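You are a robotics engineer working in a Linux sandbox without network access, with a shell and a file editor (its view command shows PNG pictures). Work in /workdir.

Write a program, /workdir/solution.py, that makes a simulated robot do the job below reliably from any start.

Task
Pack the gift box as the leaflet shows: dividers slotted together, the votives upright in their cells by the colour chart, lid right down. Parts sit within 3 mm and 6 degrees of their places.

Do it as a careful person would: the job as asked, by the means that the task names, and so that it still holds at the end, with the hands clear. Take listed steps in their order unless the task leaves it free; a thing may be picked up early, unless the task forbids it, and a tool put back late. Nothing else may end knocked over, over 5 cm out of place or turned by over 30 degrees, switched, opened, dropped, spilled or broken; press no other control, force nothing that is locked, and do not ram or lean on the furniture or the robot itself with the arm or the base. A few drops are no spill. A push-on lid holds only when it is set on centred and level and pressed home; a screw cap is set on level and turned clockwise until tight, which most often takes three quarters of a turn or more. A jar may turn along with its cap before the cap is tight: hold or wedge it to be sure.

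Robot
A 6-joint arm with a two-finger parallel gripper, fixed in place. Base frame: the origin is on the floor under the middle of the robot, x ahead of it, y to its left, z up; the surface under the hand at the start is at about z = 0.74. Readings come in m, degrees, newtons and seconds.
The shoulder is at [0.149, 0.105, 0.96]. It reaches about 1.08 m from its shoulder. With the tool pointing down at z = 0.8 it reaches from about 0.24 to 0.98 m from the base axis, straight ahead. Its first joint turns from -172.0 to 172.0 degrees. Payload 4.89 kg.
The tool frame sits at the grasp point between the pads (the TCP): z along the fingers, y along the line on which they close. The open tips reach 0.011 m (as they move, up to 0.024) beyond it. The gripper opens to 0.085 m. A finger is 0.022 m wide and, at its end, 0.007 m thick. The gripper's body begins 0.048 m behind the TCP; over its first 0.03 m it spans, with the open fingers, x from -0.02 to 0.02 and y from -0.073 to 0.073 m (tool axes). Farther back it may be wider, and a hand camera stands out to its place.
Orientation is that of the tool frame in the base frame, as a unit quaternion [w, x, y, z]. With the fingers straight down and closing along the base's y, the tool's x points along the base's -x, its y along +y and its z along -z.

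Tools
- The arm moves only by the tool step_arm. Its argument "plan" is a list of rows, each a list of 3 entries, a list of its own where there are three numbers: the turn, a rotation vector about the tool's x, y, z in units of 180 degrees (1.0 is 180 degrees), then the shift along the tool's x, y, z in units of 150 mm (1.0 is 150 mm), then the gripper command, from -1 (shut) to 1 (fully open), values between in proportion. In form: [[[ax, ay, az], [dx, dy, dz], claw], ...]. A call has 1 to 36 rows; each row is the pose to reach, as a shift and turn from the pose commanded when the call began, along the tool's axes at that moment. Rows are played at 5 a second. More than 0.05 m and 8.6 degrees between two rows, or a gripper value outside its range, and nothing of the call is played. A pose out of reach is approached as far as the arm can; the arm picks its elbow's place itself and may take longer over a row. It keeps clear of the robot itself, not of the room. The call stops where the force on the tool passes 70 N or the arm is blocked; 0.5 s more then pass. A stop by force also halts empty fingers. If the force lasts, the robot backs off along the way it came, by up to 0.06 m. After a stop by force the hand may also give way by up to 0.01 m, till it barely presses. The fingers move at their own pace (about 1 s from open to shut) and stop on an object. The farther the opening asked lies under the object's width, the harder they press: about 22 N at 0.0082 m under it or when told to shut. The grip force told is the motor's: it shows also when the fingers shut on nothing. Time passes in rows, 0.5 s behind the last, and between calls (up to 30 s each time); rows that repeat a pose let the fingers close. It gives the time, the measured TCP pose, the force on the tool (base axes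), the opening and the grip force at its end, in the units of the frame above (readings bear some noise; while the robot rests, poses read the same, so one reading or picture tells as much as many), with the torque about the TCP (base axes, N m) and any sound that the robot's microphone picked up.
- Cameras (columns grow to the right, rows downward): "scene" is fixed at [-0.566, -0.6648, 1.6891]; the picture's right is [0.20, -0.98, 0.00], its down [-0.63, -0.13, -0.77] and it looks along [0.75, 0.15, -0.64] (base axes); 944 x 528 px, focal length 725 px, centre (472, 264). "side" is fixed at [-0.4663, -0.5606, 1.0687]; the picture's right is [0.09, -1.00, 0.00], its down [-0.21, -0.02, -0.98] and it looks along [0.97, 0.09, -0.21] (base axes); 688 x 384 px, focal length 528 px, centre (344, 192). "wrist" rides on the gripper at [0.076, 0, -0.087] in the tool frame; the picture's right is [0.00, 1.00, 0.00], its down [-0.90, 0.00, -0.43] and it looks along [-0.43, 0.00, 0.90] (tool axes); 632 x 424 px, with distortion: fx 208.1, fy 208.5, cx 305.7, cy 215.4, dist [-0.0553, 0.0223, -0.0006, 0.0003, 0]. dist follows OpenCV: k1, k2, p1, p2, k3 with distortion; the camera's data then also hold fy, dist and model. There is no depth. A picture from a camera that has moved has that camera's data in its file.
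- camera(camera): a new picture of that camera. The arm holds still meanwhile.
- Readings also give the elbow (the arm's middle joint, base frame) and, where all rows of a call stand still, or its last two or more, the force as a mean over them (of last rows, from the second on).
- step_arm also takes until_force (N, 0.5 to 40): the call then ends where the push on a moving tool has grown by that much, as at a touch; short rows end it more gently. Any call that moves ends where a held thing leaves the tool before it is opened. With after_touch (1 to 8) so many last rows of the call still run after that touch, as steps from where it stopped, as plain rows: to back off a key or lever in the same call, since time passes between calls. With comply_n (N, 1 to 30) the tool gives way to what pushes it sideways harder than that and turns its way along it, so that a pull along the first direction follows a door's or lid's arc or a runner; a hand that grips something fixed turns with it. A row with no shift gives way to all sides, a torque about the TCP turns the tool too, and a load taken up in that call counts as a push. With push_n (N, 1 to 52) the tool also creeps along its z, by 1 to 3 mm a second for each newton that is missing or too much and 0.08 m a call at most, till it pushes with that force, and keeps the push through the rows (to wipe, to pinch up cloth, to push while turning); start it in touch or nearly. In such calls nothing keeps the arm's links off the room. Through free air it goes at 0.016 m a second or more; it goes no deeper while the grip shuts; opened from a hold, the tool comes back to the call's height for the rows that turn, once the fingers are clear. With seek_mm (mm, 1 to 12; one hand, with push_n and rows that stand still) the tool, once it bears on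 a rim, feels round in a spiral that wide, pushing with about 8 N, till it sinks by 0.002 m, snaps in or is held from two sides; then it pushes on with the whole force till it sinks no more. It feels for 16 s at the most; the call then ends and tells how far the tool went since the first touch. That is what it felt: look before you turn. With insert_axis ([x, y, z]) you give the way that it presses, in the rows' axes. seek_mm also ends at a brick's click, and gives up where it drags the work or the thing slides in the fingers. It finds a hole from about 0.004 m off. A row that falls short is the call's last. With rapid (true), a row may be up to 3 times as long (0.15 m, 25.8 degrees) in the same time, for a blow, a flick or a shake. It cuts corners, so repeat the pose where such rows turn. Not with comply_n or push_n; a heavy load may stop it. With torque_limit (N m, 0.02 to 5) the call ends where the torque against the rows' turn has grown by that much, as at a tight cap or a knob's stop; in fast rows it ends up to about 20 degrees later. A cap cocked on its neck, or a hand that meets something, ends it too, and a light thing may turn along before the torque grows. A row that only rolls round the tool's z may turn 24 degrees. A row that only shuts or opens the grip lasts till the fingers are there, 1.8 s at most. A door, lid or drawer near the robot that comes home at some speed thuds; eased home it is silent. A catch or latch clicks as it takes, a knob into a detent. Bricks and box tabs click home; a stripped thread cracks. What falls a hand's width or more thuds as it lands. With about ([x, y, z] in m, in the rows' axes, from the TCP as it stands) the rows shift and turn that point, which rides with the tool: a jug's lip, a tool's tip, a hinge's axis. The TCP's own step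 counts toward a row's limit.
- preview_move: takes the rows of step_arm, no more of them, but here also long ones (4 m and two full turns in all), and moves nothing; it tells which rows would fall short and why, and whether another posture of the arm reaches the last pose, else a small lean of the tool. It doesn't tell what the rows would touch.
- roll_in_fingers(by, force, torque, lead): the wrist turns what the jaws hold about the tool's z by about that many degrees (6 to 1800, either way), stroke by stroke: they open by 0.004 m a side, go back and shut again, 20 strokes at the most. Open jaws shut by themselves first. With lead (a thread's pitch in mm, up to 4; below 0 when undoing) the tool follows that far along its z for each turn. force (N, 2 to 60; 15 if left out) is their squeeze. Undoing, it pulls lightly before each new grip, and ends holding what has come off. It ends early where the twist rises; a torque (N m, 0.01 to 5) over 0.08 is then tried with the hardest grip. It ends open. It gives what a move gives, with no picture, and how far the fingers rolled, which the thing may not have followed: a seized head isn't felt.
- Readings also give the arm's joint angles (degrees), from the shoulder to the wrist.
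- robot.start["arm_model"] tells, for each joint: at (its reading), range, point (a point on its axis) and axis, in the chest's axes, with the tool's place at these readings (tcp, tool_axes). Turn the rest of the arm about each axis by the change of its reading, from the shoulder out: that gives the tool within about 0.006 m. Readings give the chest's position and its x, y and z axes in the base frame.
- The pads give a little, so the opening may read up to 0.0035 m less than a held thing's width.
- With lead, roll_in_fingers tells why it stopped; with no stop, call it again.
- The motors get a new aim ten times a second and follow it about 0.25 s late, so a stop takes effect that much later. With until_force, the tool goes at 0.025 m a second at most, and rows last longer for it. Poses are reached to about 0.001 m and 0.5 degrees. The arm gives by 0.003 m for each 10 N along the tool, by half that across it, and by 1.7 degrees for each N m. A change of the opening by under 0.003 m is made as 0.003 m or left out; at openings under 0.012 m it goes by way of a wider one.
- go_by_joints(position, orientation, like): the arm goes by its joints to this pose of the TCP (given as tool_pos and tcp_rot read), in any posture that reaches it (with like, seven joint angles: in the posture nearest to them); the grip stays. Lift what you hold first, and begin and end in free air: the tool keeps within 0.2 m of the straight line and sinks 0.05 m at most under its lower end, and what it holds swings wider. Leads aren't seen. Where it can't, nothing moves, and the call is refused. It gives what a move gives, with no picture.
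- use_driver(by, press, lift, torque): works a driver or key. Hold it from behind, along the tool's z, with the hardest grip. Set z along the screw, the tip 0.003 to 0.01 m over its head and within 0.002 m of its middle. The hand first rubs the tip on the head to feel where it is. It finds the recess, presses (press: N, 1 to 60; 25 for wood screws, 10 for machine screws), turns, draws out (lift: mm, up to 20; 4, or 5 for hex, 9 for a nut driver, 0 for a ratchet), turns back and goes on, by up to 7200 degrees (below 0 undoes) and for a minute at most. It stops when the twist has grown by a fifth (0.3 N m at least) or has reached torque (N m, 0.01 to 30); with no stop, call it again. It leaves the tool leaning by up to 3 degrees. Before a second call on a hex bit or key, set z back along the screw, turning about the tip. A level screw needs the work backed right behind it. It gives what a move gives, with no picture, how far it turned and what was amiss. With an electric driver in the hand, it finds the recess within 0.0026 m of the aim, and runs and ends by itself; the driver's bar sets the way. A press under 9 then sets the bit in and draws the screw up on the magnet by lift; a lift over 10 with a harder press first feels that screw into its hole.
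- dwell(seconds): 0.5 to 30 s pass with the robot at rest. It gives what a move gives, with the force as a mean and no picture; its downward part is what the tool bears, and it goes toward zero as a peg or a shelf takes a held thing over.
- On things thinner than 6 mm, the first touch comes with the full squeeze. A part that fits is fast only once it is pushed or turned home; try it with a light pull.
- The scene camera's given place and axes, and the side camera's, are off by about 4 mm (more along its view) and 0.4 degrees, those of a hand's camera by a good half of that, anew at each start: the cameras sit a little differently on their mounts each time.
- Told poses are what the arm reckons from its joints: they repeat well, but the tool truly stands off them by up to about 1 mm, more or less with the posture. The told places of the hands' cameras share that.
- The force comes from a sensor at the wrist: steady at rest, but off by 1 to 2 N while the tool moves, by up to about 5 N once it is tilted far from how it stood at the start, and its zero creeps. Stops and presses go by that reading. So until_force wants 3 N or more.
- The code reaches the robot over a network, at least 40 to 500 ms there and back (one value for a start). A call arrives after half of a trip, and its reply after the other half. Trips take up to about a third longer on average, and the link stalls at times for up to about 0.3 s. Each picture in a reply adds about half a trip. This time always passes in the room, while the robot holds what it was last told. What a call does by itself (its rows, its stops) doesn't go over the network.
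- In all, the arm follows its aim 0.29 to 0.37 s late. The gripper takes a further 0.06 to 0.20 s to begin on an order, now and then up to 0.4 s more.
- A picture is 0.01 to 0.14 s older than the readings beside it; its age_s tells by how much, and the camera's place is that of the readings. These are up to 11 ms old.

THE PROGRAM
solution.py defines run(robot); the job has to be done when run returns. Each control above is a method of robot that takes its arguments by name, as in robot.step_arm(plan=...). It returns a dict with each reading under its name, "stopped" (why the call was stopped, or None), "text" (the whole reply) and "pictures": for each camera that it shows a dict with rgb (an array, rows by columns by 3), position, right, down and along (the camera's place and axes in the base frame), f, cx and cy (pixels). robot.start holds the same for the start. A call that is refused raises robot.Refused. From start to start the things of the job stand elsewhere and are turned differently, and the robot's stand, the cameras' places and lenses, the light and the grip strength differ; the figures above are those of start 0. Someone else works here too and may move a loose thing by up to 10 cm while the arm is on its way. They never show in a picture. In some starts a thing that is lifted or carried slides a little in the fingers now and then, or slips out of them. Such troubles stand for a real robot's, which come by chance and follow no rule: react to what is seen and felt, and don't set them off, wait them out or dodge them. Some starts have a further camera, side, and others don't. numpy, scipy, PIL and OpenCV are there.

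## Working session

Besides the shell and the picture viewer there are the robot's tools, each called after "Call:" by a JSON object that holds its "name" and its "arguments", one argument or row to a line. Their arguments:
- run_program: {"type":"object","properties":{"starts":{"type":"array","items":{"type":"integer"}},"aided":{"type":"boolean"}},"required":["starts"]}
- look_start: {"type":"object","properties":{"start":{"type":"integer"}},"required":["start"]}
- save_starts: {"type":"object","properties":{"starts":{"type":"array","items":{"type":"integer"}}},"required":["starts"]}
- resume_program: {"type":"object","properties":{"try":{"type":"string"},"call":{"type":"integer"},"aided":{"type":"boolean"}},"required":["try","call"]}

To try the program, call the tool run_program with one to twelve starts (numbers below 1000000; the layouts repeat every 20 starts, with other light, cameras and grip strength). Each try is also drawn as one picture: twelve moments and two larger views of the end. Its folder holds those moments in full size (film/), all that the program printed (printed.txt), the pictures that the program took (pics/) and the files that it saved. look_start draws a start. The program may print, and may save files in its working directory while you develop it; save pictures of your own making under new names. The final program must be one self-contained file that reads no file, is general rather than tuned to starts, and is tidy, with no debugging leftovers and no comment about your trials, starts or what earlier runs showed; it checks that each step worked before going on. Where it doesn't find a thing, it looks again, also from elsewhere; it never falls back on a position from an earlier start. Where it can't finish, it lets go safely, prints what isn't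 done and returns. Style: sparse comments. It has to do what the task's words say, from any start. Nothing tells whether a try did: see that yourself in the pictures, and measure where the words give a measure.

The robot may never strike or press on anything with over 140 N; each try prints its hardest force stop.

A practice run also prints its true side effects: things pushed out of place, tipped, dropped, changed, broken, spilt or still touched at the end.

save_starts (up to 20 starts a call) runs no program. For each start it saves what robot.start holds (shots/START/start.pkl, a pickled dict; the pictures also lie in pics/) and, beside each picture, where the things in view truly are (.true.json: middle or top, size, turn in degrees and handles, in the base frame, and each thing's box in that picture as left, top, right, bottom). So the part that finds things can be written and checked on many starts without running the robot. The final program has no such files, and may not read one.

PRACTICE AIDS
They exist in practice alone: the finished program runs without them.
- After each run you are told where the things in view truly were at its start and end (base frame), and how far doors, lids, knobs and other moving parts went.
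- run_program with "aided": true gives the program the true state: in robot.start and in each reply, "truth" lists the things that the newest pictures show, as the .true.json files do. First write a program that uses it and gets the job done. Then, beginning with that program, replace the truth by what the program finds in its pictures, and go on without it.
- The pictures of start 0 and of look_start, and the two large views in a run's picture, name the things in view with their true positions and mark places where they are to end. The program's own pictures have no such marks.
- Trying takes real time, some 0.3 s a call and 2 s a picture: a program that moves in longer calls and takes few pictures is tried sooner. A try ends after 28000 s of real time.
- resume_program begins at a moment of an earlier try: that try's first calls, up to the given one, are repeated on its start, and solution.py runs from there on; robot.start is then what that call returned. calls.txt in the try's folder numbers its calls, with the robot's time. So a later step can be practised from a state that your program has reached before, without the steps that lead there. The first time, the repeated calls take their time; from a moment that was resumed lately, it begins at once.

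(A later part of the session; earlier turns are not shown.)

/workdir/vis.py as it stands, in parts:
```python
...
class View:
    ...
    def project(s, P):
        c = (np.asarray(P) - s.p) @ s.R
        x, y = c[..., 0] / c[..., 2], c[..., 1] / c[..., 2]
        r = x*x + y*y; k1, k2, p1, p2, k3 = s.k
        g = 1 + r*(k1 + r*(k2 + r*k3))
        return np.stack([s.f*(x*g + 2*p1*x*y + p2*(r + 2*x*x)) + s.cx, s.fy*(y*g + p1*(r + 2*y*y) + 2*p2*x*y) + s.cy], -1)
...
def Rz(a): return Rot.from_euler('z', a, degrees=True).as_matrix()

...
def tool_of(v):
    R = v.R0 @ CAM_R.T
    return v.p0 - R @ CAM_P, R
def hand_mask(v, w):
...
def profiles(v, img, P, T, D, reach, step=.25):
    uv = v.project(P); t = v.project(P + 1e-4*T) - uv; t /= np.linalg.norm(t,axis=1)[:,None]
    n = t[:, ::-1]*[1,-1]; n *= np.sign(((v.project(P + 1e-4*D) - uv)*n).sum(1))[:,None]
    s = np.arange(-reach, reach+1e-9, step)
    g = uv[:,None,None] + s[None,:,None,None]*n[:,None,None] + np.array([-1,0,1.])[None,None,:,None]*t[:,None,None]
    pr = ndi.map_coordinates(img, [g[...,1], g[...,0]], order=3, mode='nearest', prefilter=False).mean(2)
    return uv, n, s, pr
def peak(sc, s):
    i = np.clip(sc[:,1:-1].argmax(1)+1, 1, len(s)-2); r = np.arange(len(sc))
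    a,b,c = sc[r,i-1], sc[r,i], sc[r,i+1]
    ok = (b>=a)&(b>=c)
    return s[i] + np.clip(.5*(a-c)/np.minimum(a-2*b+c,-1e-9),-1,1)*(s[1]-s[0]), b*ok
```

View /workdir/pics/a.png

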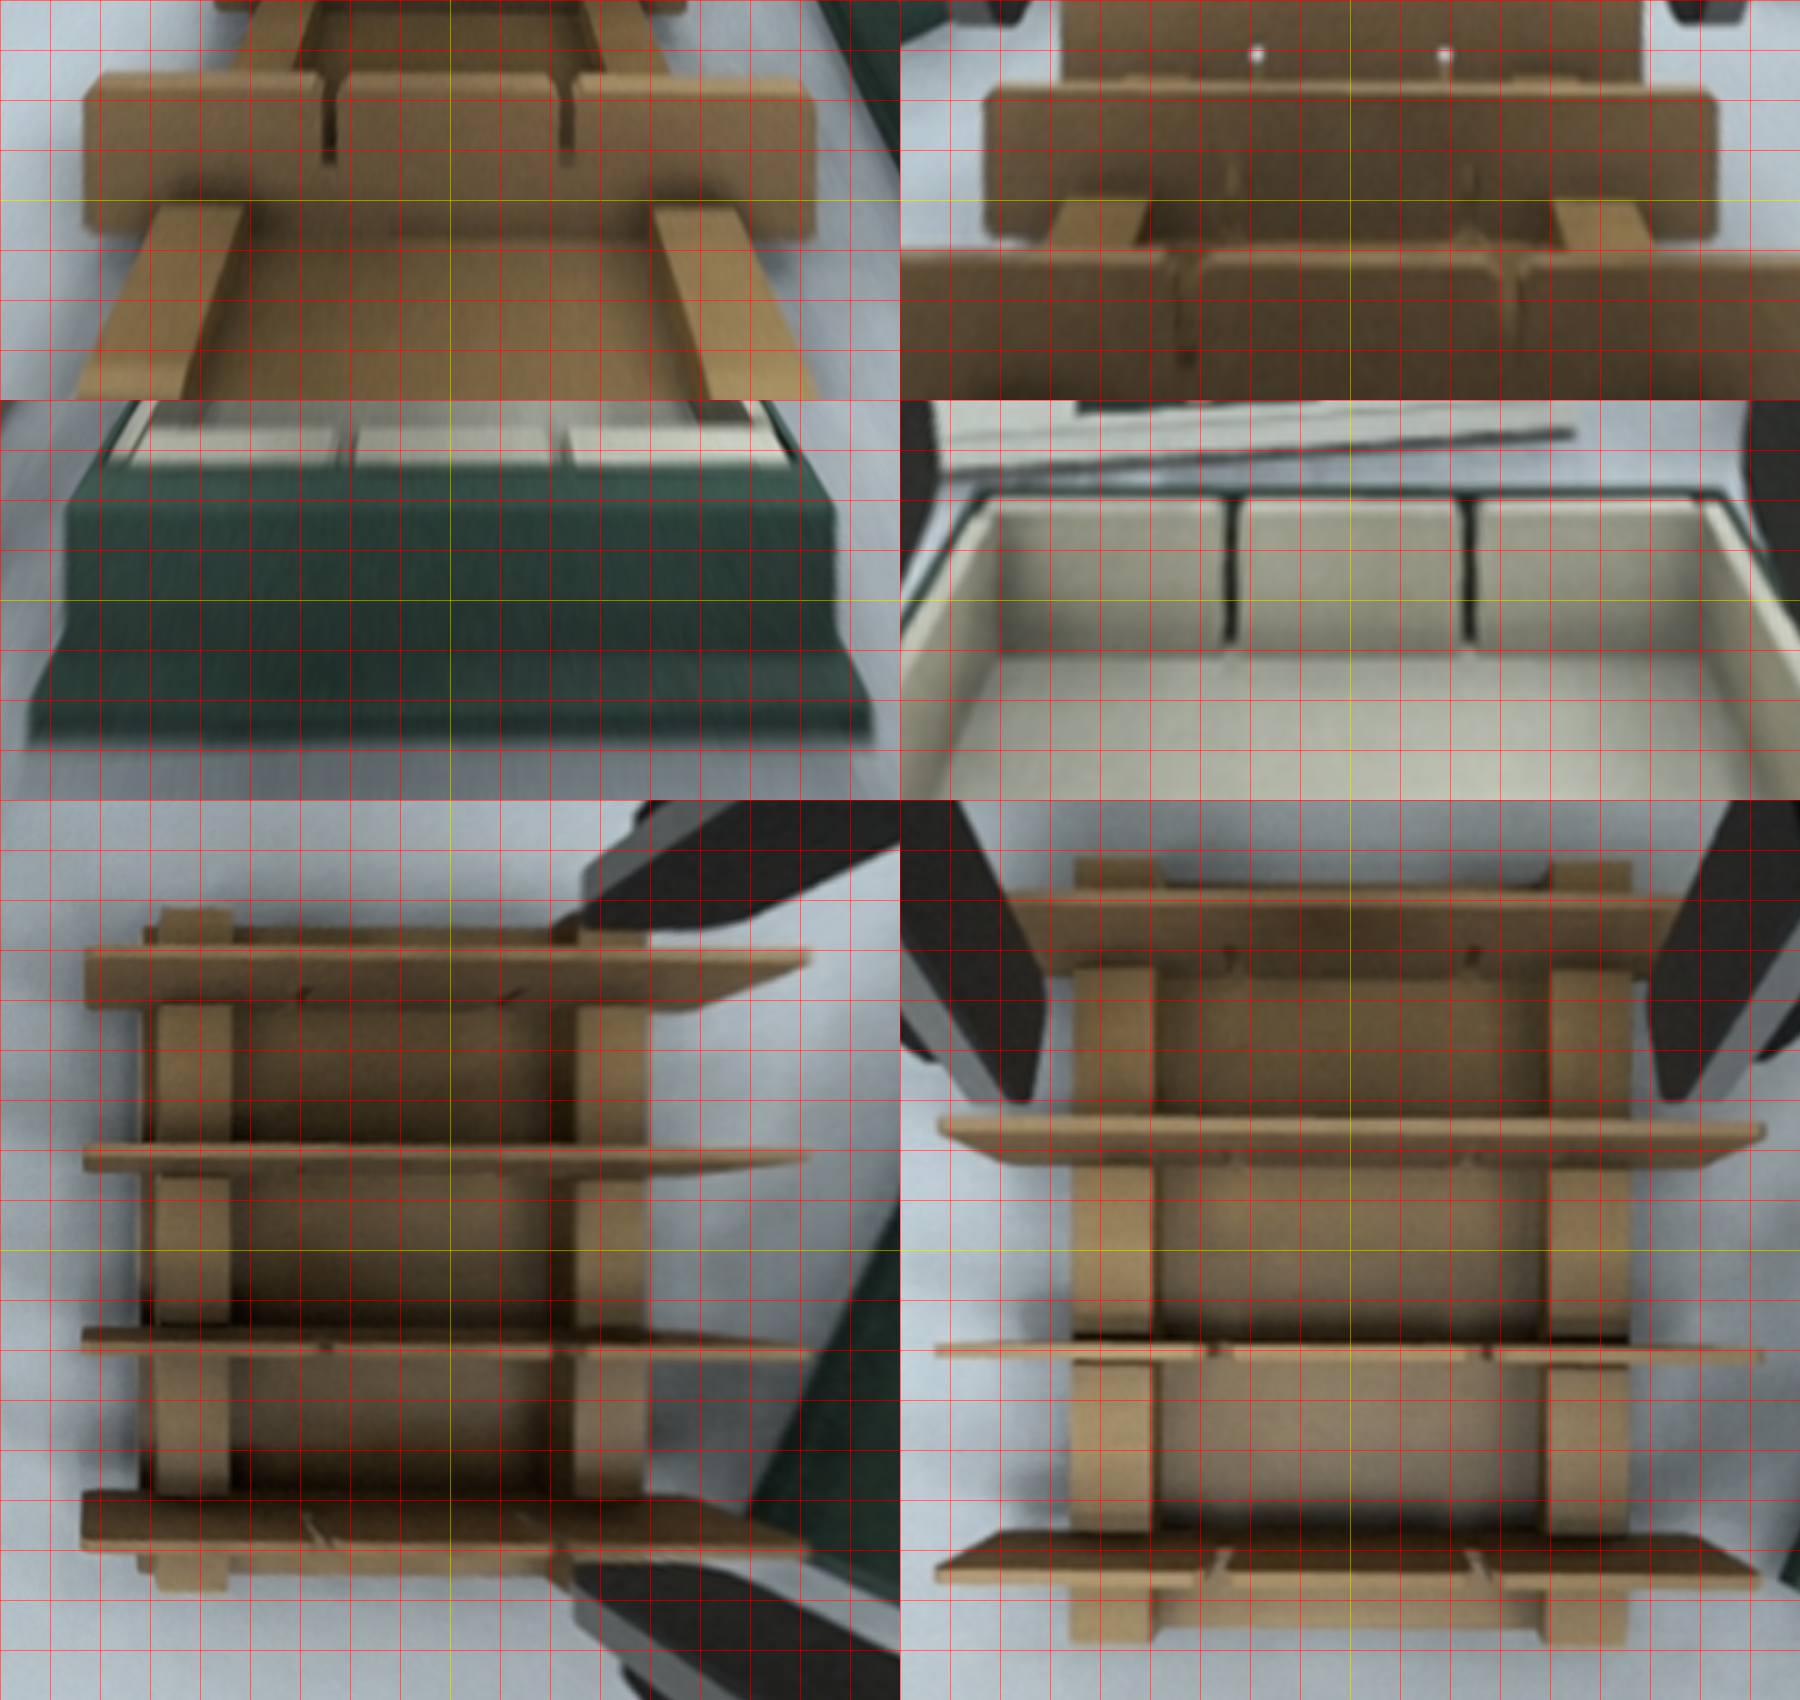

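```bash
cd /workdir; cat > solution.py <<'E'
import numpy as np, pickle
from scipy.spatial.transform import Rotation as Rot

def down(yaw, pitch=0):
    return Rot.from_euler('z', yaw, degrees=True).as_matrix() @ np.diag([-1.,1,-1]) @ Rot.from_euler('y', pitch, degrees=True).as_matrix()
np.set_printoptions(suppress=True, linewidth=200)
def run(robot):
    def pose(r):
        q = r['tcp_rot']
        return np.array(r['tool_pos']), Rot.from_quat([q[1], q[2], q[3], q[0]]).as_matrix()
    st = {'c': pose(robot.start)}
    def show(tag, r):
        p,R = pose(r); pc,Rc = st['c']
        print(tag, r['t'], np.round((p-pc)*1e3,1), np.round(Rot.from_matrix(R@Rc.T).as_rotvec(degrees=True),2), r['contact_force'], r.get('mean force'), r['gripper_width'], r['stopped'])
    def go(p, R, claw=1, rest=0, tag='go', **kw):
        p0, R0 = st['c']
        d = R0.T @ (np.array(p) - p0); w = Rot.from_matrix(R0.T @ R).as_rotvec(degrees=True)
        n = int(max(np.linalg.norm(d) / .04, np.linalg.norm(w) / 8)) + 1
        plan = [[list(w * k / n / 180), list(d * k / n / .15), claw] for k in range(1, n + 1)]
        plan += [plan[-1]] * rest
        r = robot.step_arm(plan=plan, **kw); st['c'] = (np.array(p), R)
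        show(tag, r); return r
    b = np.array([.4594,-.4075,.83]); R = down(-54)
    go(b,R,-1)
    for k in range(3): show('dwell', robot.dwell(seconds=.5))
    for k in range(6): go(b,R,-1,tag='same')
    for k in range(1,9): go(b+[.0002*k,0,0],R,-1,tag='x+.2')
    for k in range(1,5): go(b+[.0016-.0004*k,0,0],R,-1,tag='x-.4')
    for k in range(4):
        go(b+[0,0,.02],R,-1,tag='up'); go(b,R,-1,tag='dn'); show('dwell', robot.dwell(seconds=.5))
    for k in range(1,11): go(b-[0,0,.003*k],R,-1,tag='z-3')
    r=go(b-[0,0,.065],R,-1,tag='touch',until_force=4); print(r['text'])
    st['c']=pose(r)[0],R
    show('dwell', robot.dwell(seconds=1))
    r=go(b,R,-1,tag='up')
    r=go(b+[-.13,.12,0],R,-1)
    r=go(b+[-.13,.12,-.075],R,-1,tag='touch',until_force=4); print(r['text'])
    st['c']=pose(r)[0],R
    show('dwell', robot.dwell(seconds=1))
    r=go(b+[-.13,.12,0],R,-1)
E
sed -i 's/\[-.13,.12,/[.02,.16,/g' solution.py; sed -i 's/\[.02,.16,/[-.02,.135,/g' solution.py; grep -n "135" solution.py
```

```text
36:    r=go(b+[-.02,.135,0],R,-1)
37:    r=go(b+[-.02,.135,-.075],R,-1,tag='touch',until_force=4); print(r['text'])
40:    r=go(b+[-.02,.135,0],R,-1)
```

Call:
{"name": "run_program", "arguments": {
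  "starts": [0]
}}

```text
start 0: the program ran to its end; ended at 59 s after 51 calls; force stops 0; side effects: none; picture: runs/005_start0/film.png
truly, at the start (base frame, m): gift box middle [0.46, -0.407, 0.76], turned -144.0 degrees; card divider middle [0.534, -0.214, 0.767], turned -118.0 degrees; card divider middle [0.569, -0.233, 0.767], turned -118.0 degrees; card divider middle [0.604, -0.252, 0.767], turned -118.0 degrees; card divider middle [0.64, -0.271, 0.767], turned -118.0 degrees; votive middle [0.305, -0.37, 0.768], turned -127.0 degrees; votive middle [0.328, -0.479, 0.768], turned 71.0 degrees; votive middle [0.443, -0.618, 0.768], turned 114.0 degrees; votive middle [0.244, -0.547, 0.768], turned 35.0 degrees; votive middle [0.316, -0.596, 0.768], turned 55.0 degrees; votive middle [0.271, -0.66, 0.768], turned -171.0 degrees; votive middle [0.165, -0.565, 0.768], turned 159.0 degrees; votive middle [0.207, -0.697, 0.768], turned 175.0 degrees; votive middle [0.327, -0.752, 0.768], turned 95.0 degrees; gift lid middle [0.841, -0.164, 0.782], turned 123.0 degrees; divider rack middle [0.587, -0.243, 0.751], turned -118.0 degrees
truly, at the end (base frame, m): gift box middle [0.46, -0.407, 0.76], turned -144.0 degrees; card divider middle [0.534, -0.214, 0.767], turned -118.0 degrees; card divider middle [0.569, -0.233, 0.767], turned -118.0 degrees; card divider middle [0.604, -0.252, 0.767], turned -118.0 degrees; card divider middle [0.64, -0.271, 0.767], turned -118.0 degrees; votive middle [0.305, -0.37, 0.768], turned -127.0 degrees; votive middle [0.328, -0.479, 0.768], turned 71.0 degrees; votive middle [0.443, -0.618, 0.768], turned 114.0 degrees; votive middle [0.244, -0.547, 0.768], turned 35.0 degrees; votive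 middle [0.316, -0.596, 0.768], turned 55.0 degrees; votive middle [0.271, -0.66, 0.768], turned -171.0 degrees; votive middle [0.165, -0.565, 0.768], turned 159.0 degrees; votive middle [0.207, -0.697, 0.768], turned 175.0 degrees; votive middle [0.327, -0.752, 0.768], turned 95.0 degrees; gift lid middle [0.841, -0.164, 0.782], turned 123.0 degrees; divider rack middle [0.587, -0.243, 0.751], turned -118.0 degrees
None
z-3 39.5 [0.4 0.3 0. ] [0.21 0.15 0.25] [0.2, -0.3, 0.9] None 0.0 None
z-3 40.5 [0.6 0.3 0. ] [0.21 0.15 0.25] [-0.7, 0.3, 1.1] None 0.0 None
z-3 41.5 [ 0.4  0.4 -0.2] [0.21 0.15 0.25] [-0.5, -0.5, 0.9] None 0.0 None
z-3 42.5 [ 0.2  0.4 -0.2] [0.21 0.15 0.25] [0.3, 0.8, 1.1] None 0.0 None
z-3 43.5 [0.6 0.5 0.6] [0.21 0.15 0.25] [-0.2, 0.6, 1.1] None 0.0 None
z-3 44.5 [0.5 0.8 0.6] [0.21 0.15 0.25] [0.2, 1.2, 0.7] None 0.0 None
z-3 45.4 [0.3 0.5 0.6] [0.21 0.15 0.25] [0.4, 0.6, 1.4] None 0.0 None
touch 47.7 [0.8 0.3 6. ] [0.21 0.15 0.25] [-0.4, 0.4, 1.8] None 0.0 stopped in row 1: the force on the tool changed by as much as was asked; the commanded pose now lies on the row's line, as far along as the tool got
t: 47.7
tool_pos: [0.4602, -0.4072, 0.771]
tcp_rot: [-0.002, 0.452, 0.892, 0.001]
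contact_force: [-0.4, 0.4, 1.8]
torque: [-0.06, -0.06, 0.01]
gripper_width: 0.0
gripper_force: 12.1
joint angles: [-59.1, 30.8, 0.0, 111.8, 142.4, 90.1, -5.3]
elbow: [0.178, -0.183, 1.3249]
joints allow a turn about the tool's z of: [180.0, -170.0]
chest position: [0.0001, -0.0002, 0.96]
chest axes: [[1.0, 0.0, 0.0], [0.0, 1.0, 0.0], [0.0, 0.0, 1.0]]
stopped in row 1: the force on the tool changed by as much as was asked; the commanded pose now lies on the row's line, as far along as the tool got
dwell 49.3 [0. 0. 0.] [0.21 0.15 0.25] [-0.3, 0.0, 1.0] [-0.26, 0.06, 1.13] 0.0 None
up 50.5 [-0.3  0.1  0.3] [0.05 0.1  0.25] [0.3, 0.9, 0.7] None 0.0 None
go 52.1 [0.1 0.3 0. ] [-0.05  0.15  0.25] [-0.3, 0.1, 0.4] None 0.0 None
touch 55.8 [-0.1 -0.2  8.4] [0.1  0.2  0.25] [-0.8, 0.6, 2.1] None 0.0 stopped in row 2: the force on the tool changed by as much as was asked; the commanded pose now lies on the row's line, as far along as the tool got
t: 55.8
tool_pos: [0.4393, -0.2727, 0.7634]
tcp_rot: [-0.002, 0.452, 0.892, 0.0]
contact_force: [-0.8, 0.6, 2.1]
torque: [-0.09, -0.13, 0.0]
gripper_width: 0.0
gripper_force: 17.2
joint angles: [-52.4, 22.8, 0.0, 129.2, 151.8, 90.1, 1.4]
elbow: [0.166, -0.1262, 1.352]
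joints allow a turn about the tool's z of: [170.0, -170.0]
chest position: [0.0001, -0.0002, 0.96]
chest axes: [[1.0, 0.0, 0.0], [0.0, 1.0, 0.0], [0.0, 0.0, 1.0]]
stopped in row 2: the force on the tool changed by as much as was asked; the commanded pose now lies on the row's line, as far along as the tool got
dwell 57.5 [0.  0.1 0. ] [0.1  0.2  0.25] [-0.9, 0.6, 1.5] [-0.69, 0.75, 1.53] 0.0 None
go 58.6 [-0.3  0.8 -0.2] [0.21 0.15 0.25] [0.4, -0.4, -0.3] None 0.0 None
```

```bash
cd /workdir; cat runs/005_start0/printed.txt | grep -v "^chest\|^elbow\|^joint"
```

```text
go 2.4 [ 0.3 -0.2  0. ] [0.21 0.15 0.25] [0.0, 0.3, 0.3] None 0.0 None
dwell 3.5 [0.3 0.1 0. ] [0.1  0.2  0.25] [0.4, 0.3, 0.2] [-0.04, 0.43, 0.43] 0.0 None
dwell 4.6 [0.3 0.1 0. ] [0.21 0.15 0.25] [0.1, 0.3, 0.2] [-0.02, 0.44, 0.44] 0.0 None
dwell 5.8 [0.3 0.1 0. ] [0.21 0.15 0.25] [0.2, 0.5, 0.6] [-0.03, 0.48, 0.45] 0.0 None
same 6.7 [0.3 0.1 0. ] [0.21 0.15 0.25] [0.2, 0.5, 0.1] [-0.02, 0.44, 0.46] 0.0 None
same 7.7 [0.3 0.1 0. ] [0.21 0.15 0.25] [0.0, 0.7, 0.4] [-0.03, 0.47, 0.45] 0.0 None
same 8.7 [0.3 0.1 0. ] [0.21 0.15 0.25] [-0.2, 0.5, 0.4] [-0.05, 0.43, 0.48] 0.0 None
same 9.7 [0.3 0.1 0. ] [0.21 0.15 0.25] [-0.1, 0.4, 0.4] [-0.04, 0.45, 0.5] 0.0 None
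same 10.6 [0.3 0.1 0. ] [0.21 0.15 0.25] [-0.2, 0.4, 0.3] [-0.08, 0.43, 0.48] 0.0 None
same 11.6 [0.3 0.1 0. ] [0.21 0.15 0.25] [0.1, 0.5, 0.7] [-0.06, 0.41, 0.48] 0.0 None
x+.2 12.6 [0.1 0.1 0. ] [0.21 0.15 0.25] [0.0, 0.5, 0.1] None 0.0 None
x+.2 13.6 [-0.1  0.1  0. ] [0.21 0.15 0.25] [-0.2, 0.6, 0.7] None 0.0 None
x+.2 14.5 [-0.3  0.1  0. ] [0.21 0.15 0.25] [-0.4, 0.3, 0.3] None 0.0 None
x+.2 15.5 [0.4 0.4 0. ] [0.1  0.2  0.25] [-1.3, 0.5, 0.3] None 0.0 None
x+.2 16.5 [0.2 0.4 0. ] [0.21 0.15 0.25] [-0.9, 0.2, 0.5] None 0.0 None
x+.2 17.5 [0.  0.4 0. ] [0.21 0.15 0.25] [-1.1, -0.1, 0.1] None 0.0 None
x+.2 18.4 [-0.2  0.4  0. ] [0.21 0.15 0.25] [-0.9, 0.0, 0.5] None 0.0 None
x+.2 19.4 [0.7 0.7 0.1] [0.1  0.2  0.25] [-0.4, 0.5, -0.2] None 0.0 None
x-.4 20.4 [0.  0.6 0.1] [0.21 0.15 0.25] [0.4, 0.9, 0.5] None 0.0 None
x-.4 21.4 [0.4 0.6 0.1] [0.21 0.15 0.25] [0.3, 0.3, 0.5] None 0.0 None
x-.4 22.3 [0.8 0.6 0.1] [0.21 0.15 0.25] [0.8, 0.7, 0.7] None 0.0 None
x-.4 23.3 [0.5 0.4 0. ] [0.21 0.15 0.25] [0.0, 0.6, 0.3] None 0.0 None
up 24.3 [0.2 0.5 0.5] [0.21 0.15 0.25] [0.5, 0.2, 0.3] None 0.0 None
dn 25.2 [0.5 0.2 0.4] [0.1  0.2  0.25] [-0.7, 0.5, 0.9] None 0.0 None
dwell 26.4 [0.4 0.4 0.3] [0.21 0.15 0.25] [-0.8, 0.1, 0.4] [-0.63, 0.45, 0.57] 0.0 None
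up 27.4 [0.3 0.5 0.4] [0.21 0.15 0.25] [-0.1, 0.4, -0.3] None 0.0 None
dn 28.3 [0.4 0.  0.8] [0.1  0.2  0.25] [0.4, 0.6, 0.8] None 0.0 None
dwell 29.5 [0.3 0.2 0.7] [0.21 0.15 0.25] [0.3, 0.9, 0.9] [0.2, 0.81, 0.81] 0.0 None
up 30.4 [ 0.1  0.6 -0.2] [0.21 0.15 0.25] [0.1, -0.1, 0.1] None 0.0 None
dn 31.4 [0.6 0.4 0.8] [0.1  0.2  0.25] [-0.5, 0.9, 0.3] None 0.0 None
dwell 32.5 [0.5 0.6 0.7] [0.21 0.15 0.25] [-0.1, 0.5, 0.0] [-0.25, 0.6, 0.19] 0.0 None
up 33.5 [0.4 0.8 0. ] [0.21 0.15 0.25] [-0.1, -0.1, -0.4] None 0.0 None
dn 34.5 [0.7 0.2 0.4] [0.1  0.2  0.25] [0.3, -0.1, 1.3] None 0.0 None
dwell 35.6 [0.6 0.4 0.4] [0.21 0.15 0.25] [0.4, 0.1, 1.6] [0.34, 0.11, 1.48] 0.0 None
z-3 36.6 [0.3 0.6 0.3] [0.21 0.15 0.25] [-0.2, 0.0, 1.1] None 0.0 None
z-3 37.6 [0.4 0.6 0.3] [0.21 0.15 0.25] [0.5, 0.8, 1.1] None 0.0 None
z-3 38.6 [0.3 0.5 0.2] [0.21 0.15 0.25] [0.2, 0.0, 0.7] None 0.0 None
z-3 39.5 [0.4 0.3 0. ] [0.21 0.15 0.25] [0.2, -0.3, 0.9] None 0.0 None
z-3 40.5 [0.6 0.3 0. ] [0.21 0.15 0.25] [-0.7, 0.3, 1.1] None 0.0 None
z-3 41.5 [ 0.4  0.4 -0.2] [0.21 0.15 0.25] [-0.5, -0.5, 0.9] None 0.0 None
z-3 42.5 [ 0.2  0.4 -0.2] [0.21 0.15 0.25] [0.3, 0.8, 1.1] None 0.0 None
z-3 43.5 [0.6 0.5 0.6] [0.21 0.15 0.25] [-0.2, 0.6, 1.1] None 0.0 None
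z-3 44.5 [0.5 0.8 0.6] [0.21 0.15 0.25] [0.2, 1.2, 0.7] None 0.0 None
z-3 45.4 [0.3 0.5 0.6] [0.21 0.15 0.25] [0.4, 0.6, 1.4] None 0.0 None
touch 47.7 [0.8 0.3 6. ] [0.21 0.15 0.25] [-0.4, 0.4, 1.8] None 0.0 stopped in row 1: the force on the tool changed by as much as was asked; the commanded pose now lies on the row's line, as far along as the tool got
t: 47.7
tool_pos: [0.4602, -0.4072, 0.771]
tcp_rot: [-0.002, 0.452, 0.892, 0.001]
contact_force: [-0.4, 0.4, 1.8]
torque: [-0.06, -0.06, 0.01]
gripper_width: 0.0
gripper_force: 12.1
stopped in row 1: the force on the tool changed by as much as was asked; the commanded pose now lies on the row's line, as far along as the tool got
dwell 49.3 [0. 0. 0.] [0.21 0.15 0.25] [-0.3, 0.0, 1.0] [-0.26, 0.06, 1.13] 0.0 None
up 50.5 [-0.3  0.1  0.3] [0.05 0.1  0.25] [0.3, 0.9, 0.7] None 0.0 None
go 52.1 [0.1 0.3 0. ] [-0.05  0.15  0.25] [-0.3, 0.1, 0.4] None 0.0 None
touch 55.8 [-0.1 -0.2  8.4] [0.1  0.2  0.25] [-0.8, 0.6, 2.1] None 0.0 stopped in row 2: the force on the tool changed by as much as was asked; the commanded pose now lies on the row's line, as far along as the tool got
t: 55.8
tool_pos: [0.4393, -0.2727, 0.7634]
tcp_rot: [-0.002, 0.452, 0.892, 0.0]
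contact_force: [-0.8, 0.6, 2.1]
torque: [-0.09, -0.13, 0.0]
gripper_width: 0.0
gripper_force: 17.2
stopped in row 2: the force on the tool changed by as much as was asked; the commanded pose now lies on the row's line, as far along as the tool got
dwell 57.5 [0.  0.1 0. ] [0.1  0.2  0.25] [-0.9, 0.6, 1.5] [-0.69, 0.75, 1.53] 0.0 None
go 58.6 [-0.3  0.8 -0.2] [0.21 0.15 0.25] [0.4, -0.4, -0.3] None 0.0 None
```

```bash
cd /workdir; python3 - <<'E'
s=open('solution.py').read()
s=s[:s.index("    b = np.array([.4594")]+'''    b = np.array([.4594,-.4075,.83]); R = down(-54); out=[]
    def g(p,R):
        r=go(p,R,0,rest=1); out.append((p,R,r,robot.camera(camera='wrist')['pictures']['wrist']))
    for k in range(0,9): g(b+[.0002*k,0,0],R)
    for k in range(1,5): g(b+[.0016-.0004*k,0,0],R)
    for k in range(1,5): g(b,down(-54+.1*k))
    for k in range(3):
        g(b+[0,0,.02],R); g(b,R)
    for d in ([.03,0,0],[-.03,0,0],[0,.03,0],[0,-.03,0]):
        go(b+d,R,0); g(b,R)
    pickle.dump(out,open('o.pkl','wb'))
'''
s=s.replace("print(tag, r['t']","0 and print(tag, r['t']")
open('solution.py','w').write(s)
E
cat > t5.py <<'E'
from vis import *
np.set_printoptions(suppress=True,linewidth=200)
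O=pickle.load(open('runs/006_start0/o.pkl','rb'))
FIX=np.r_[np.array([-.84,-1.77,6.09])/1e3,np.radians([.06,.16,.17])]
def model(x):
    P=[];T=[];D=[];K=[]
    for k in range(4):
        R=Rz(x[3]+90*k); o=np.array([x[0],x[1],0])
        for t in np.arange(-68,69,4.):
            P.append(o+R@[77.86,t,x[2]]);T.append(R[:,1]);D.append(R[:,0]);K.append(0)
            if abs(abs(t)-24)>5:
                P.append(o+R@[75.11,t,x[2]]);T.append(R[:,1]);D.append(-R[:,0]);K.append(1)
    return np.array(P)/1e3,np.array(T),np.array(D),np.array(K)
x0=np.array([459.42,-407.52,777.27,-144.02])
for pc,Rc,r,pic in O:
    v=View(pic,FIX); g=v.rgb.astype(np.float32).mean(2); mask=hand_mask(v,.043); x=x0.copy()
    for it in range(2):
        P,T,D,K=model(x); uv,n,s,pr=profiles(v,g,P,T,D,3); d,st=peak(ndi.gaussian_filter1d(pr,1.5,axis=1,order=1)*4,s)
        ui=np.clip(uv.round().astype(int),0,[631,423]); c=((v.p-P)*D).sum(1)/np.linalg.norm(v.p-P,axis=1)
        ok=(st>4)&(mask[ui[:,1],ui[:,0]]==0)&np.where(K==0,c<-.15,c>-.02); m=uv+d[:,None]*n
        x=least_squares(lambda x:(((v.project(model(x)[0])-m)*n).sum(1)+.13)[ok],x,loss='cauchy',f_scale=.4).x
    tp,tR=tool_of(v); true=tp*1e3-(x-x0)[:3]
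    yw=lambda R:np.degrees(np.arctan2(-R[1,0],-R[0,0]))
    print('cmd',(pc*1e3-[459.4,-407.5,830]).round(2),round(yw(Rc)+54,2),'read-cmd',((r['tool_pos']-pc)*1e3).round(2),'cam-cmd',((tp-pc)*1e3).round(2),round(yw(tR)-yw(Rc),2),'true-cmd',(true-pc*1e3).round(2),round(yw(tR)-(x-x0)[3]-yw(Rc),2),'box',(x-x0).round(2))
E
```

```text
(no output)
```

Call:
{"name": "run_program", "arguments": {
  "starts": [0]
}}

```text
start 0: the program ran to its end; ended at 43 s after 58 calls; force stops 0; side effects: none; picture: runs/006_start0/film.png
truly, at the start (base frame, m): gift box middle [0.46, -0.407, 0.76], turned -144.0 degrees; card divider middle [0.534, -0.214, 0.767], turned -118.0 degrees; card divider middle [0.569, -0.233, 0.767], turned -118.0 degrees; card divider middle [0.604, -0.252, 0.767], turned -118.0 degrees; card divider middle [0.64, -0.271, 0.767], turned -118.0 degrees; votive middle [0.305, -0.37, 0.768], turned -127.0 degrees; votive middle [0.328, -0.479, 0.768], turned 71.0 degrees; votive middle [0.443, -0.618, 0.768], turned 114.0 degrees; votive middle [0.244, -0.547, 0.768], turned 35.0 degrees; votive middle [0.316, -0.596, 0.768], turned 55.0 degrees; votive middle [0.271, -0.66, 0.768], turned -171.0 degrees; votive middle [0.165, -0.565, 0.768], turned 159.0 degrees; votive middle [0.207, -0.697, 0.768], turned 175.0 degrees; votive middle [0.327, -0.752, 0.768], turned 95.0 degrees; gift lid middle [0.841, -0.164, 0.782], turned 123.0 degrees; divider rack middle [0.587, -0.243, 0.751], turned -118.0 degrees
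truly, at the end (base frame, m): gift box middle [0.46, -0.407, 0.76], turned -144.0 degrees; card divider middle [0.534, -0.214, 0.767], turned -118.0 degrees; card divider middle [0.569, -0.233, 0.767], turned -118.0 degrees; card divider middle [0.604, -0.252, 0.767], turned -118.0 degrees; card divider middle [0.64, -0.271, 0.767], turned -118.0 degrees; votive middle [0.305, -0.37, 0.768], turned -127.0 degrees; votive middle [0.328, -0.479, 0.768], turned 71.0 degrees; votive middle [0.443, -0.618, 0.768], turned 114.0 degrees; votive middle [0.244, -0.547, 0.768], turned 35.0 degrees; votive middle [0.316, -0.596, 0.768], turned 55.0 degrees; votive middle [0.271, -0.66, 0.768], turned -171.0 degrees; votive middle [0.165, -0.565, 0.768], turned 159.0 degrees; votive middle [0.207, -0.697, 0.768], turned 175.0 degrees; votive middle [0.327, -0.752, 0.768], turned 95.0 degrees; gift lid middle [0.841, -0.164, 0.782], turned 123.0 degrees; divider rack middle [0.587, -0.243, 0.751], turned -118.0 degrees
```

```bash
cd /workdir; python3 t5.py
```

```text
cmd [0. 0. 0.] 0.0 read-cmd [ 0.4 -0.2  0.4] cam-cmd [0.86 0.13 0.48] -0.08 true-cmd [0.76 0.02 0.65] -0.07 box [ 0.1   0.1  -0.17 -0.01]
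cmd [0.2 0.  0. ] 0.0 read-cmd [0.3 0.1 0.5] cam-cmd [0.7  0.25 0.58] -0.04 true-cmd [0.62 0.17 0.71] -0.03 box [ 0.08  0.08 -0.13 -0.01]
cmd [0.4 0.  0. ] 0.0 read-cmd [0.1 0.1 0.5] cam-cmd [0.5  0.25 0.58] -0.04 true-cmd [0.42 0.15 0.71] -0.03 box [ 0.08  0.09 -0.12 -0.02]
cmd [0.6 0.  0. ] 0.0 read-cmd [-0.1  0.1  0.5] cam-cmd [0.3  0.25 0.58] -0.04 true-cmd [0.21 0.16 0.71] -0.03 box [ 0.09  0.09 -0.13 -0.02]
cmd [0.8 0.  0. ] 0.0 read-cmd [-0.3  0.1  0.5] cam-cmd [0.1  0.25 0.58] -0.04 true-cmd [0.02 0.16 0.72] -0.03 box [ 0.08  0.08 -0.13 -0.02]
cmd [1. 0. 0.] 0.0 read-cmd [0.6 0.4 0.4] cam-cmd [0.58 0.44 0.68] -0.03 true-cmd [0.83 0.4  0.69] -0.02 box [-0.25  0.04 -0.   -0.01]
cmd [1.2 0.  0. ] 0.0 read-cmd [0.4 0.3 0.4] cam-cmd [0.38 0.44 0.69] -0.03 true-cmd [0.63 0.4  0.71] -0.02 box [-0.25  0.04 -0.02 -0.01]
cmd [1.4 0.  0. ] 0.0 read-cmd [0.2 0.3 0.4] cam-cmd [0.18 0.44 0.69] -0.03 true-cmd [0.43 0.4  0.72] -0.02 box [-0.24  0.04 -0.03 -0.01]
cmd [1.6 0.  0. ] 0.0 read-cmd [0.  0.3 0.4] cam-cmd [-0.02  0.44  0.68] -0.03 true-cmd [0.23 0.4  0.7 ] -0.02 box [-0.24  0.04 -0.02 -0.01]
cmd [1.2 0.  0. ] 0.0 read-cmd [0.4 0.3 0.4] cam-cmd [0.38 0.44 0.69] -0.03 true-cmd [0.63 0.4  0.7 ] -0.02 box [-0.25  0.04 -0.01 -0.01]
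cmd [0.8 0.  0. ] 0.0 read-cmd [0.8 0.3 0.4] cam-cmd [0.78 0.43 0.69] -0.03 true-cmd [1.03 0.4  0.71] -0.02 box [-0.25  0.04 -0.02 -0.01]
cmd [0.4 0.  0. ] 0.0 read-cmd [1.2 0.3 0.4] cam-cmd [1.18 0.43 0.69] -0.03 true-cmd [1.42 0.4  0.71] -0.02 box [-0.25  0.03 -0.03 -0.01]
cmd [0. 0. 0.] 0.0 read-cmd [0.5 0.2 0.8] cam-cmd [0.69 0.03 0.7 ] -0.03 true-cmd [0.86 0.15 0.78] -0.03 box [-0.17 -0.12 -0.08 -0.01]
cmd [0. 0. 0.] 0.1 read-cmd [0.5 0.2 0.8] cam-cmd [0.69 0.13 0.59] -0.13 true-cmd [0.88 0.17 0.76] -0.12 box [-0.18 -0.04 -0.17 -0.01]
cmd [0. 0. 0.] 0.2 read-cmd [0.5 0.2 0.8] cam-cmd [0.7  0.13 0.6 ] -0.23 true-cmd [0.88 0.18 0.76] -0.22 box [-0.19 -0.04 -0.16 -0.  ]
cmd [0. 0. 0.] 0.3 read-cmd [0.5 0.2 0.7] cam-cmd [0.69 0.13 0.59] -0.33 true-cmd [0.88 0.18 0.75] -0.32 box [-0.19 -0.05 -0.16 -0.01]
cmd [0. 0. 0.] 0.4 read-cmd [0.5 0.2 0.8] cam-cmd [1.15 0.01 0.81] 0.07 true-cmd [0.88 0.16 0.79] 0.08 box [ 0.27 -0.15  0.02 -0.01]
cmd [ 0.  0. 20.] 0.0 read-cmd [0.3 0.2 0.1] cam-cmd [ 0.98  0.23 -0.11] -0.04 true-cmd [0.82 0.31 0.11] -0.07 box [ 0.16 -0.08 -0.22  0.03]
cmd [0. 0. 0.] 0.0 read-cmd [0.6 0.1 0.2] cam-cmd [0.98 0.23 0.29] -0.04 true-cmd [0.98 0.17 0.36] -0.04 box [-0.    0.06 -0.07 -0.  ]
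cmd [ 0.  0. 20.] 0.0 read-cmd [0.7 0.4 0.8] cam-cmd [0.9  0.35 0.78] -0.03 true-cmd [0.88 0.36 0.91] -0.03 box [ 0.02 -0.01 -0.13 -0.01]
cmd [0. 0. 0.] 0.0 read-cmd [0.5 0.2 0.4] cam-cmd [0.91 0.31 0.31] -0.03 true-cmd [0.96 0.34 0.36] -0.04 box [-0.05 -0.03 -0.05  0.01]
cmd [ 0.  0. 20.] 0.0 read-cmd [0.4 0.5 0.5] cam-cmd [1.04 0.25 0.49] -0.02 true-cmd [0.92 0.41 0.59] -0.03 box [ 0.12 -0.15 -0.1   0.01]
cmd [0. 0. 0.] 0.0 read-cmd [0.8 0.2 0.5] cam-cmd [ 1.2  -0.06  0.39] -0.04 true-cmd [1.14 0.1  0.45] -0.01 box [ 0.06 -0.16 -0.06 -0.03]
cmd [0. 0. 0.] 0.0 read-cmd [0.8 0.5 0.2] cam-cmd [1.04 0.32 0.12] -0.04 true-cmd [1.04 0.55 0.09] -0.03 box [ 0.   -0.23  0.03 -0.01]
cmd [0. 0. 0.] 0.0 read-cmd [0.9 0.2 0.3] cam-cmd [1.18 0.05 0.16] -0.03 true-cmd [1.2  0.22 0.21] -0.02 box [-0.02 -0.16 -0.05 -0.01]
cmd [0. 0. 0.] 0.0 read-cmd [ 0.6  0.5 -0.2] cam-cmd [ 1.01  0.67 -0.03] -0.02 true-cmd [1.06 0.69 0.1 ] -0.04 box [-0.04 -0.01 -0.13  0.01]
cmd [0. 0. 0.] 0.0 read-cmd [1.  0.3 0.3] cam-cmd [1.05 0.31 0.33] -0.01 true-cmd [1.13 0.35 0.47] -0.04 box [-0.08 -0.04 -0.15  0.03]
```

```bash
cd /workdir; python3 -c "import matplotlib; print(matplotlib.__version__)"; cat > t6.py <<'E'
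from vis import *
import json
np.set_printoptions(suppress=True,linewidth=200,precision=2)
def white(rgb):
    f=cv2.blur(rgb,(5,5))[::4,::4].reshape(-1,3).astype(float)+4
    return f
rows={}
for i in range(20):
    s=pickle.load(open(f'shots/{i}/start.pkl','rb'))
    for cam in ('scene','wrist'):
        v=View(s['pictures'][cam]); T=json.load(open(f'shots/{i}/pics/000_{cam}.true.json'))['things']
        im=cv2.blur(v.rgb,(3,3)).astype(float); m=hand_mask(v,.085) if cam=='wrist' else np.zeros(im.shape[:2])
        def at(P):
            u=v.project(np.array(P)).round().astype(int)
            if 0<=u[0]<im.shape[1] and 0<=u[1]<im.shape[0] and not m[u[1],u[0]]: return im[u[1],u[0]]
        d={}
        def add(k,P):
            c=at(P)
            if c is not None: d.setdefault(k,[]).append(c)
        allv=[t['centre'] for t in json.load(open(f'shots/{i}/pics/000_scene.true.json'))['things'] if t['name']=='votive']
        for t in T:
            c=np.array(t['centre']); R=Rz(t['yaw'])
            if t['name']=='votive':
                k=['pink','blue','yellow'][int(np.argmin([np.linalg.norm(c-a) for a in allv]))//3]
                add(k+'T',c+[.008,0,.021]); e=v.p-c; e[2]=0; add(k+'S',c+e/np.linalg.norm(e)*.019-[0,0,.008])
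                add('table',c-e/np.linalg.norm(e)*.0-[0,0,.028]+np.cross(e/np.linalg.norm(e),[0,0,.04]))
            if t['name']=='gift lid':
                for q in range(4):
                    add('green',c+Rz(t['yaw']+90*q)@[.045,.045,.022]); add('ribbon',c+Rz(t['yaw']+90*q)@[.05,0,.022])
                add('knob',c+[0,0,.042])
            if t['name']=='gift box': add('cream',c)
            if t['name']=='card divider': add('brown',c); add('brown',c+R[:,0]*.03)
        d={k:np.median(x,0) for k,x in d.items()}
        if 'table' not in d: continue
        for k,c in d.items():
            l=np.log(c+4)-(np.log(d['table']+4) if k!='table' else 0)
            rows.setdefault((cam,k),[]).append([l[0]-l[1],l[2]-l[1],l[1]])
for k in sorted(rows):
    a=np.array(rows[k]); print(k,len(a),'med',np.median(a,0),'min',a.min(0),'max',a.max(0))
E
python3 t6.py
```

```text
('scene', 'blueS') 20 med [-0.38  0.13 -0.73] min [-0.45  0.01 -1.22] max [ 0.01  0.16 -0.15]
('scene', 'blueT') 20 med [-0.39  0.12 -0.31] min [-0.44 -0.27 -0.82] max [0.16 0.14 0.14]
('scene', 'brown') 20 med [ 0.24 -0.34 -0.74] min [ 0.16 -0.42 -1.25] max [ 0.29 -0.23 -0.28]
('scene', 'cream') 20 med [ 0.04 -0.1   0.17] min [ 0.02 -0.12  0.03] max [ 0.05 -0.09  0.3 ]
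('scene', 'green') 20 med [-0.28 -0.13 -0.58] min [-0.3  -0.16 -0.96] max [-0.17 -0.09 -0.48]
('scene', 'knob') 20 med [ 0.18 -0.3  -0.13] min [-0.32 -0.43 -3.04] max [0.25 0.15 0.07]
('scene', 'pinkS') 20 med [ 0.5   0.01 -0.74] min [ 0.03 -0.02 -1.24] max [ 0.53  0.04 -0.15]
('scene', 'pinkT') 20 med [ 0.47  0.01 -0.39] min [-0.   -0.03 -0.86] max [ 0.54  0.02 -0.13]
('scene', 'ribbon') 20 med [ 0.12 -0.07 -0.07] min [-0.13 -0.13 -1.96] max [0.18 0.05 0.11]
('scene', 'table') 20 med [-0.02  0.02  5.14] min [-0.08 -0.05  4.96] max [0.04 0.07 5.29]
('scene', 'yellowS') 20 med [ 0.24 -0.68 -0.42] min [ 0.   -0.74 -0.86] max [ 0.28  0.   -0.13]
('scene', 'yellowT') 20 med [ 0.23 -0.69 -0.04] min [ 0.   -0.78 -0.54] max [ 0.29 -0.    0.12]
('wrist', 'blueS') 16 med [-0.37  0.12 -0.77] min [-0.44  0.08 -0.94] max [-0.18  0.15 -0.64]
('wrist', 'blueT') 14 med [-0.38  0.11 -0.34] min [-0.45  0.09 -0.43] max [-0.3   0.14 -0.24]
('wrist', 'brown') 11 med [ 0.24 -0.36 -0.82] min [ 0.21 -0.6  -1.36] max [ 0.36 -0.28 -0.39]
('wrist', 'cream') 14 med [ 0.04 -0.11  0.18] min [ 0.02 -0.12  0.1 ] max [ 0.06 -0.1   0.27]
('wrist', 'green') 7 med [-0.29 -0.14 -0.6 ] min [-0.32 -0.16 -0.71] max [-0.27 -0.13 -0.53]
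('wrist', 'knob') 4 med [ 0.2  -0.37 -0.18] min [ 0.2  -0.41 -0.74] max [ 0.21 -0.36 -0.12]
('wrist', 'pinkS') 20 med [ 0.49  0.01 -0.82] min [ 0.12 -0.01 -1.06] max [ 0.53  0.03 -0.4 ]
('wrist', 'pinkT') 19 med [ 0.47 -0.   -0.38] min [ 0.4  -0.03 -0.48] max [ 0.51  0.02 -0.27]
('wrist', 'ribbon') 7 med [ 0.14 -0.07 -0.02] min [ 0.12 -0.08 -0.33] max [ 0.17 -0.05  0.08]
('wrist', 'table') 20 med [-0.01  0.02  5.13] min [-0.06 -0.02  4.96] max [0.04 0.05 5.38]
('wrist', 'yellowS') 15 med [ 0.23 -0.63 -0.43] min [ 0.07 -0.73 -0.52] max [ 0.26 -0.07 -0.21]
('wrist', 'yellowT') 15 med [ 0.23 -0.72 -0.07] min [ 0.21 -0.78 -0.18] max [ 0.26 -0.63  0.  ]Traceback (most recent call last):
  File "<string>", line 1, in <module>
    import matplotlib; print(matplotlib.__version__)
    ^^^^^^^^^^^^^^^^^
ModuleNotFoundError: No module named 'matplotlib'
```

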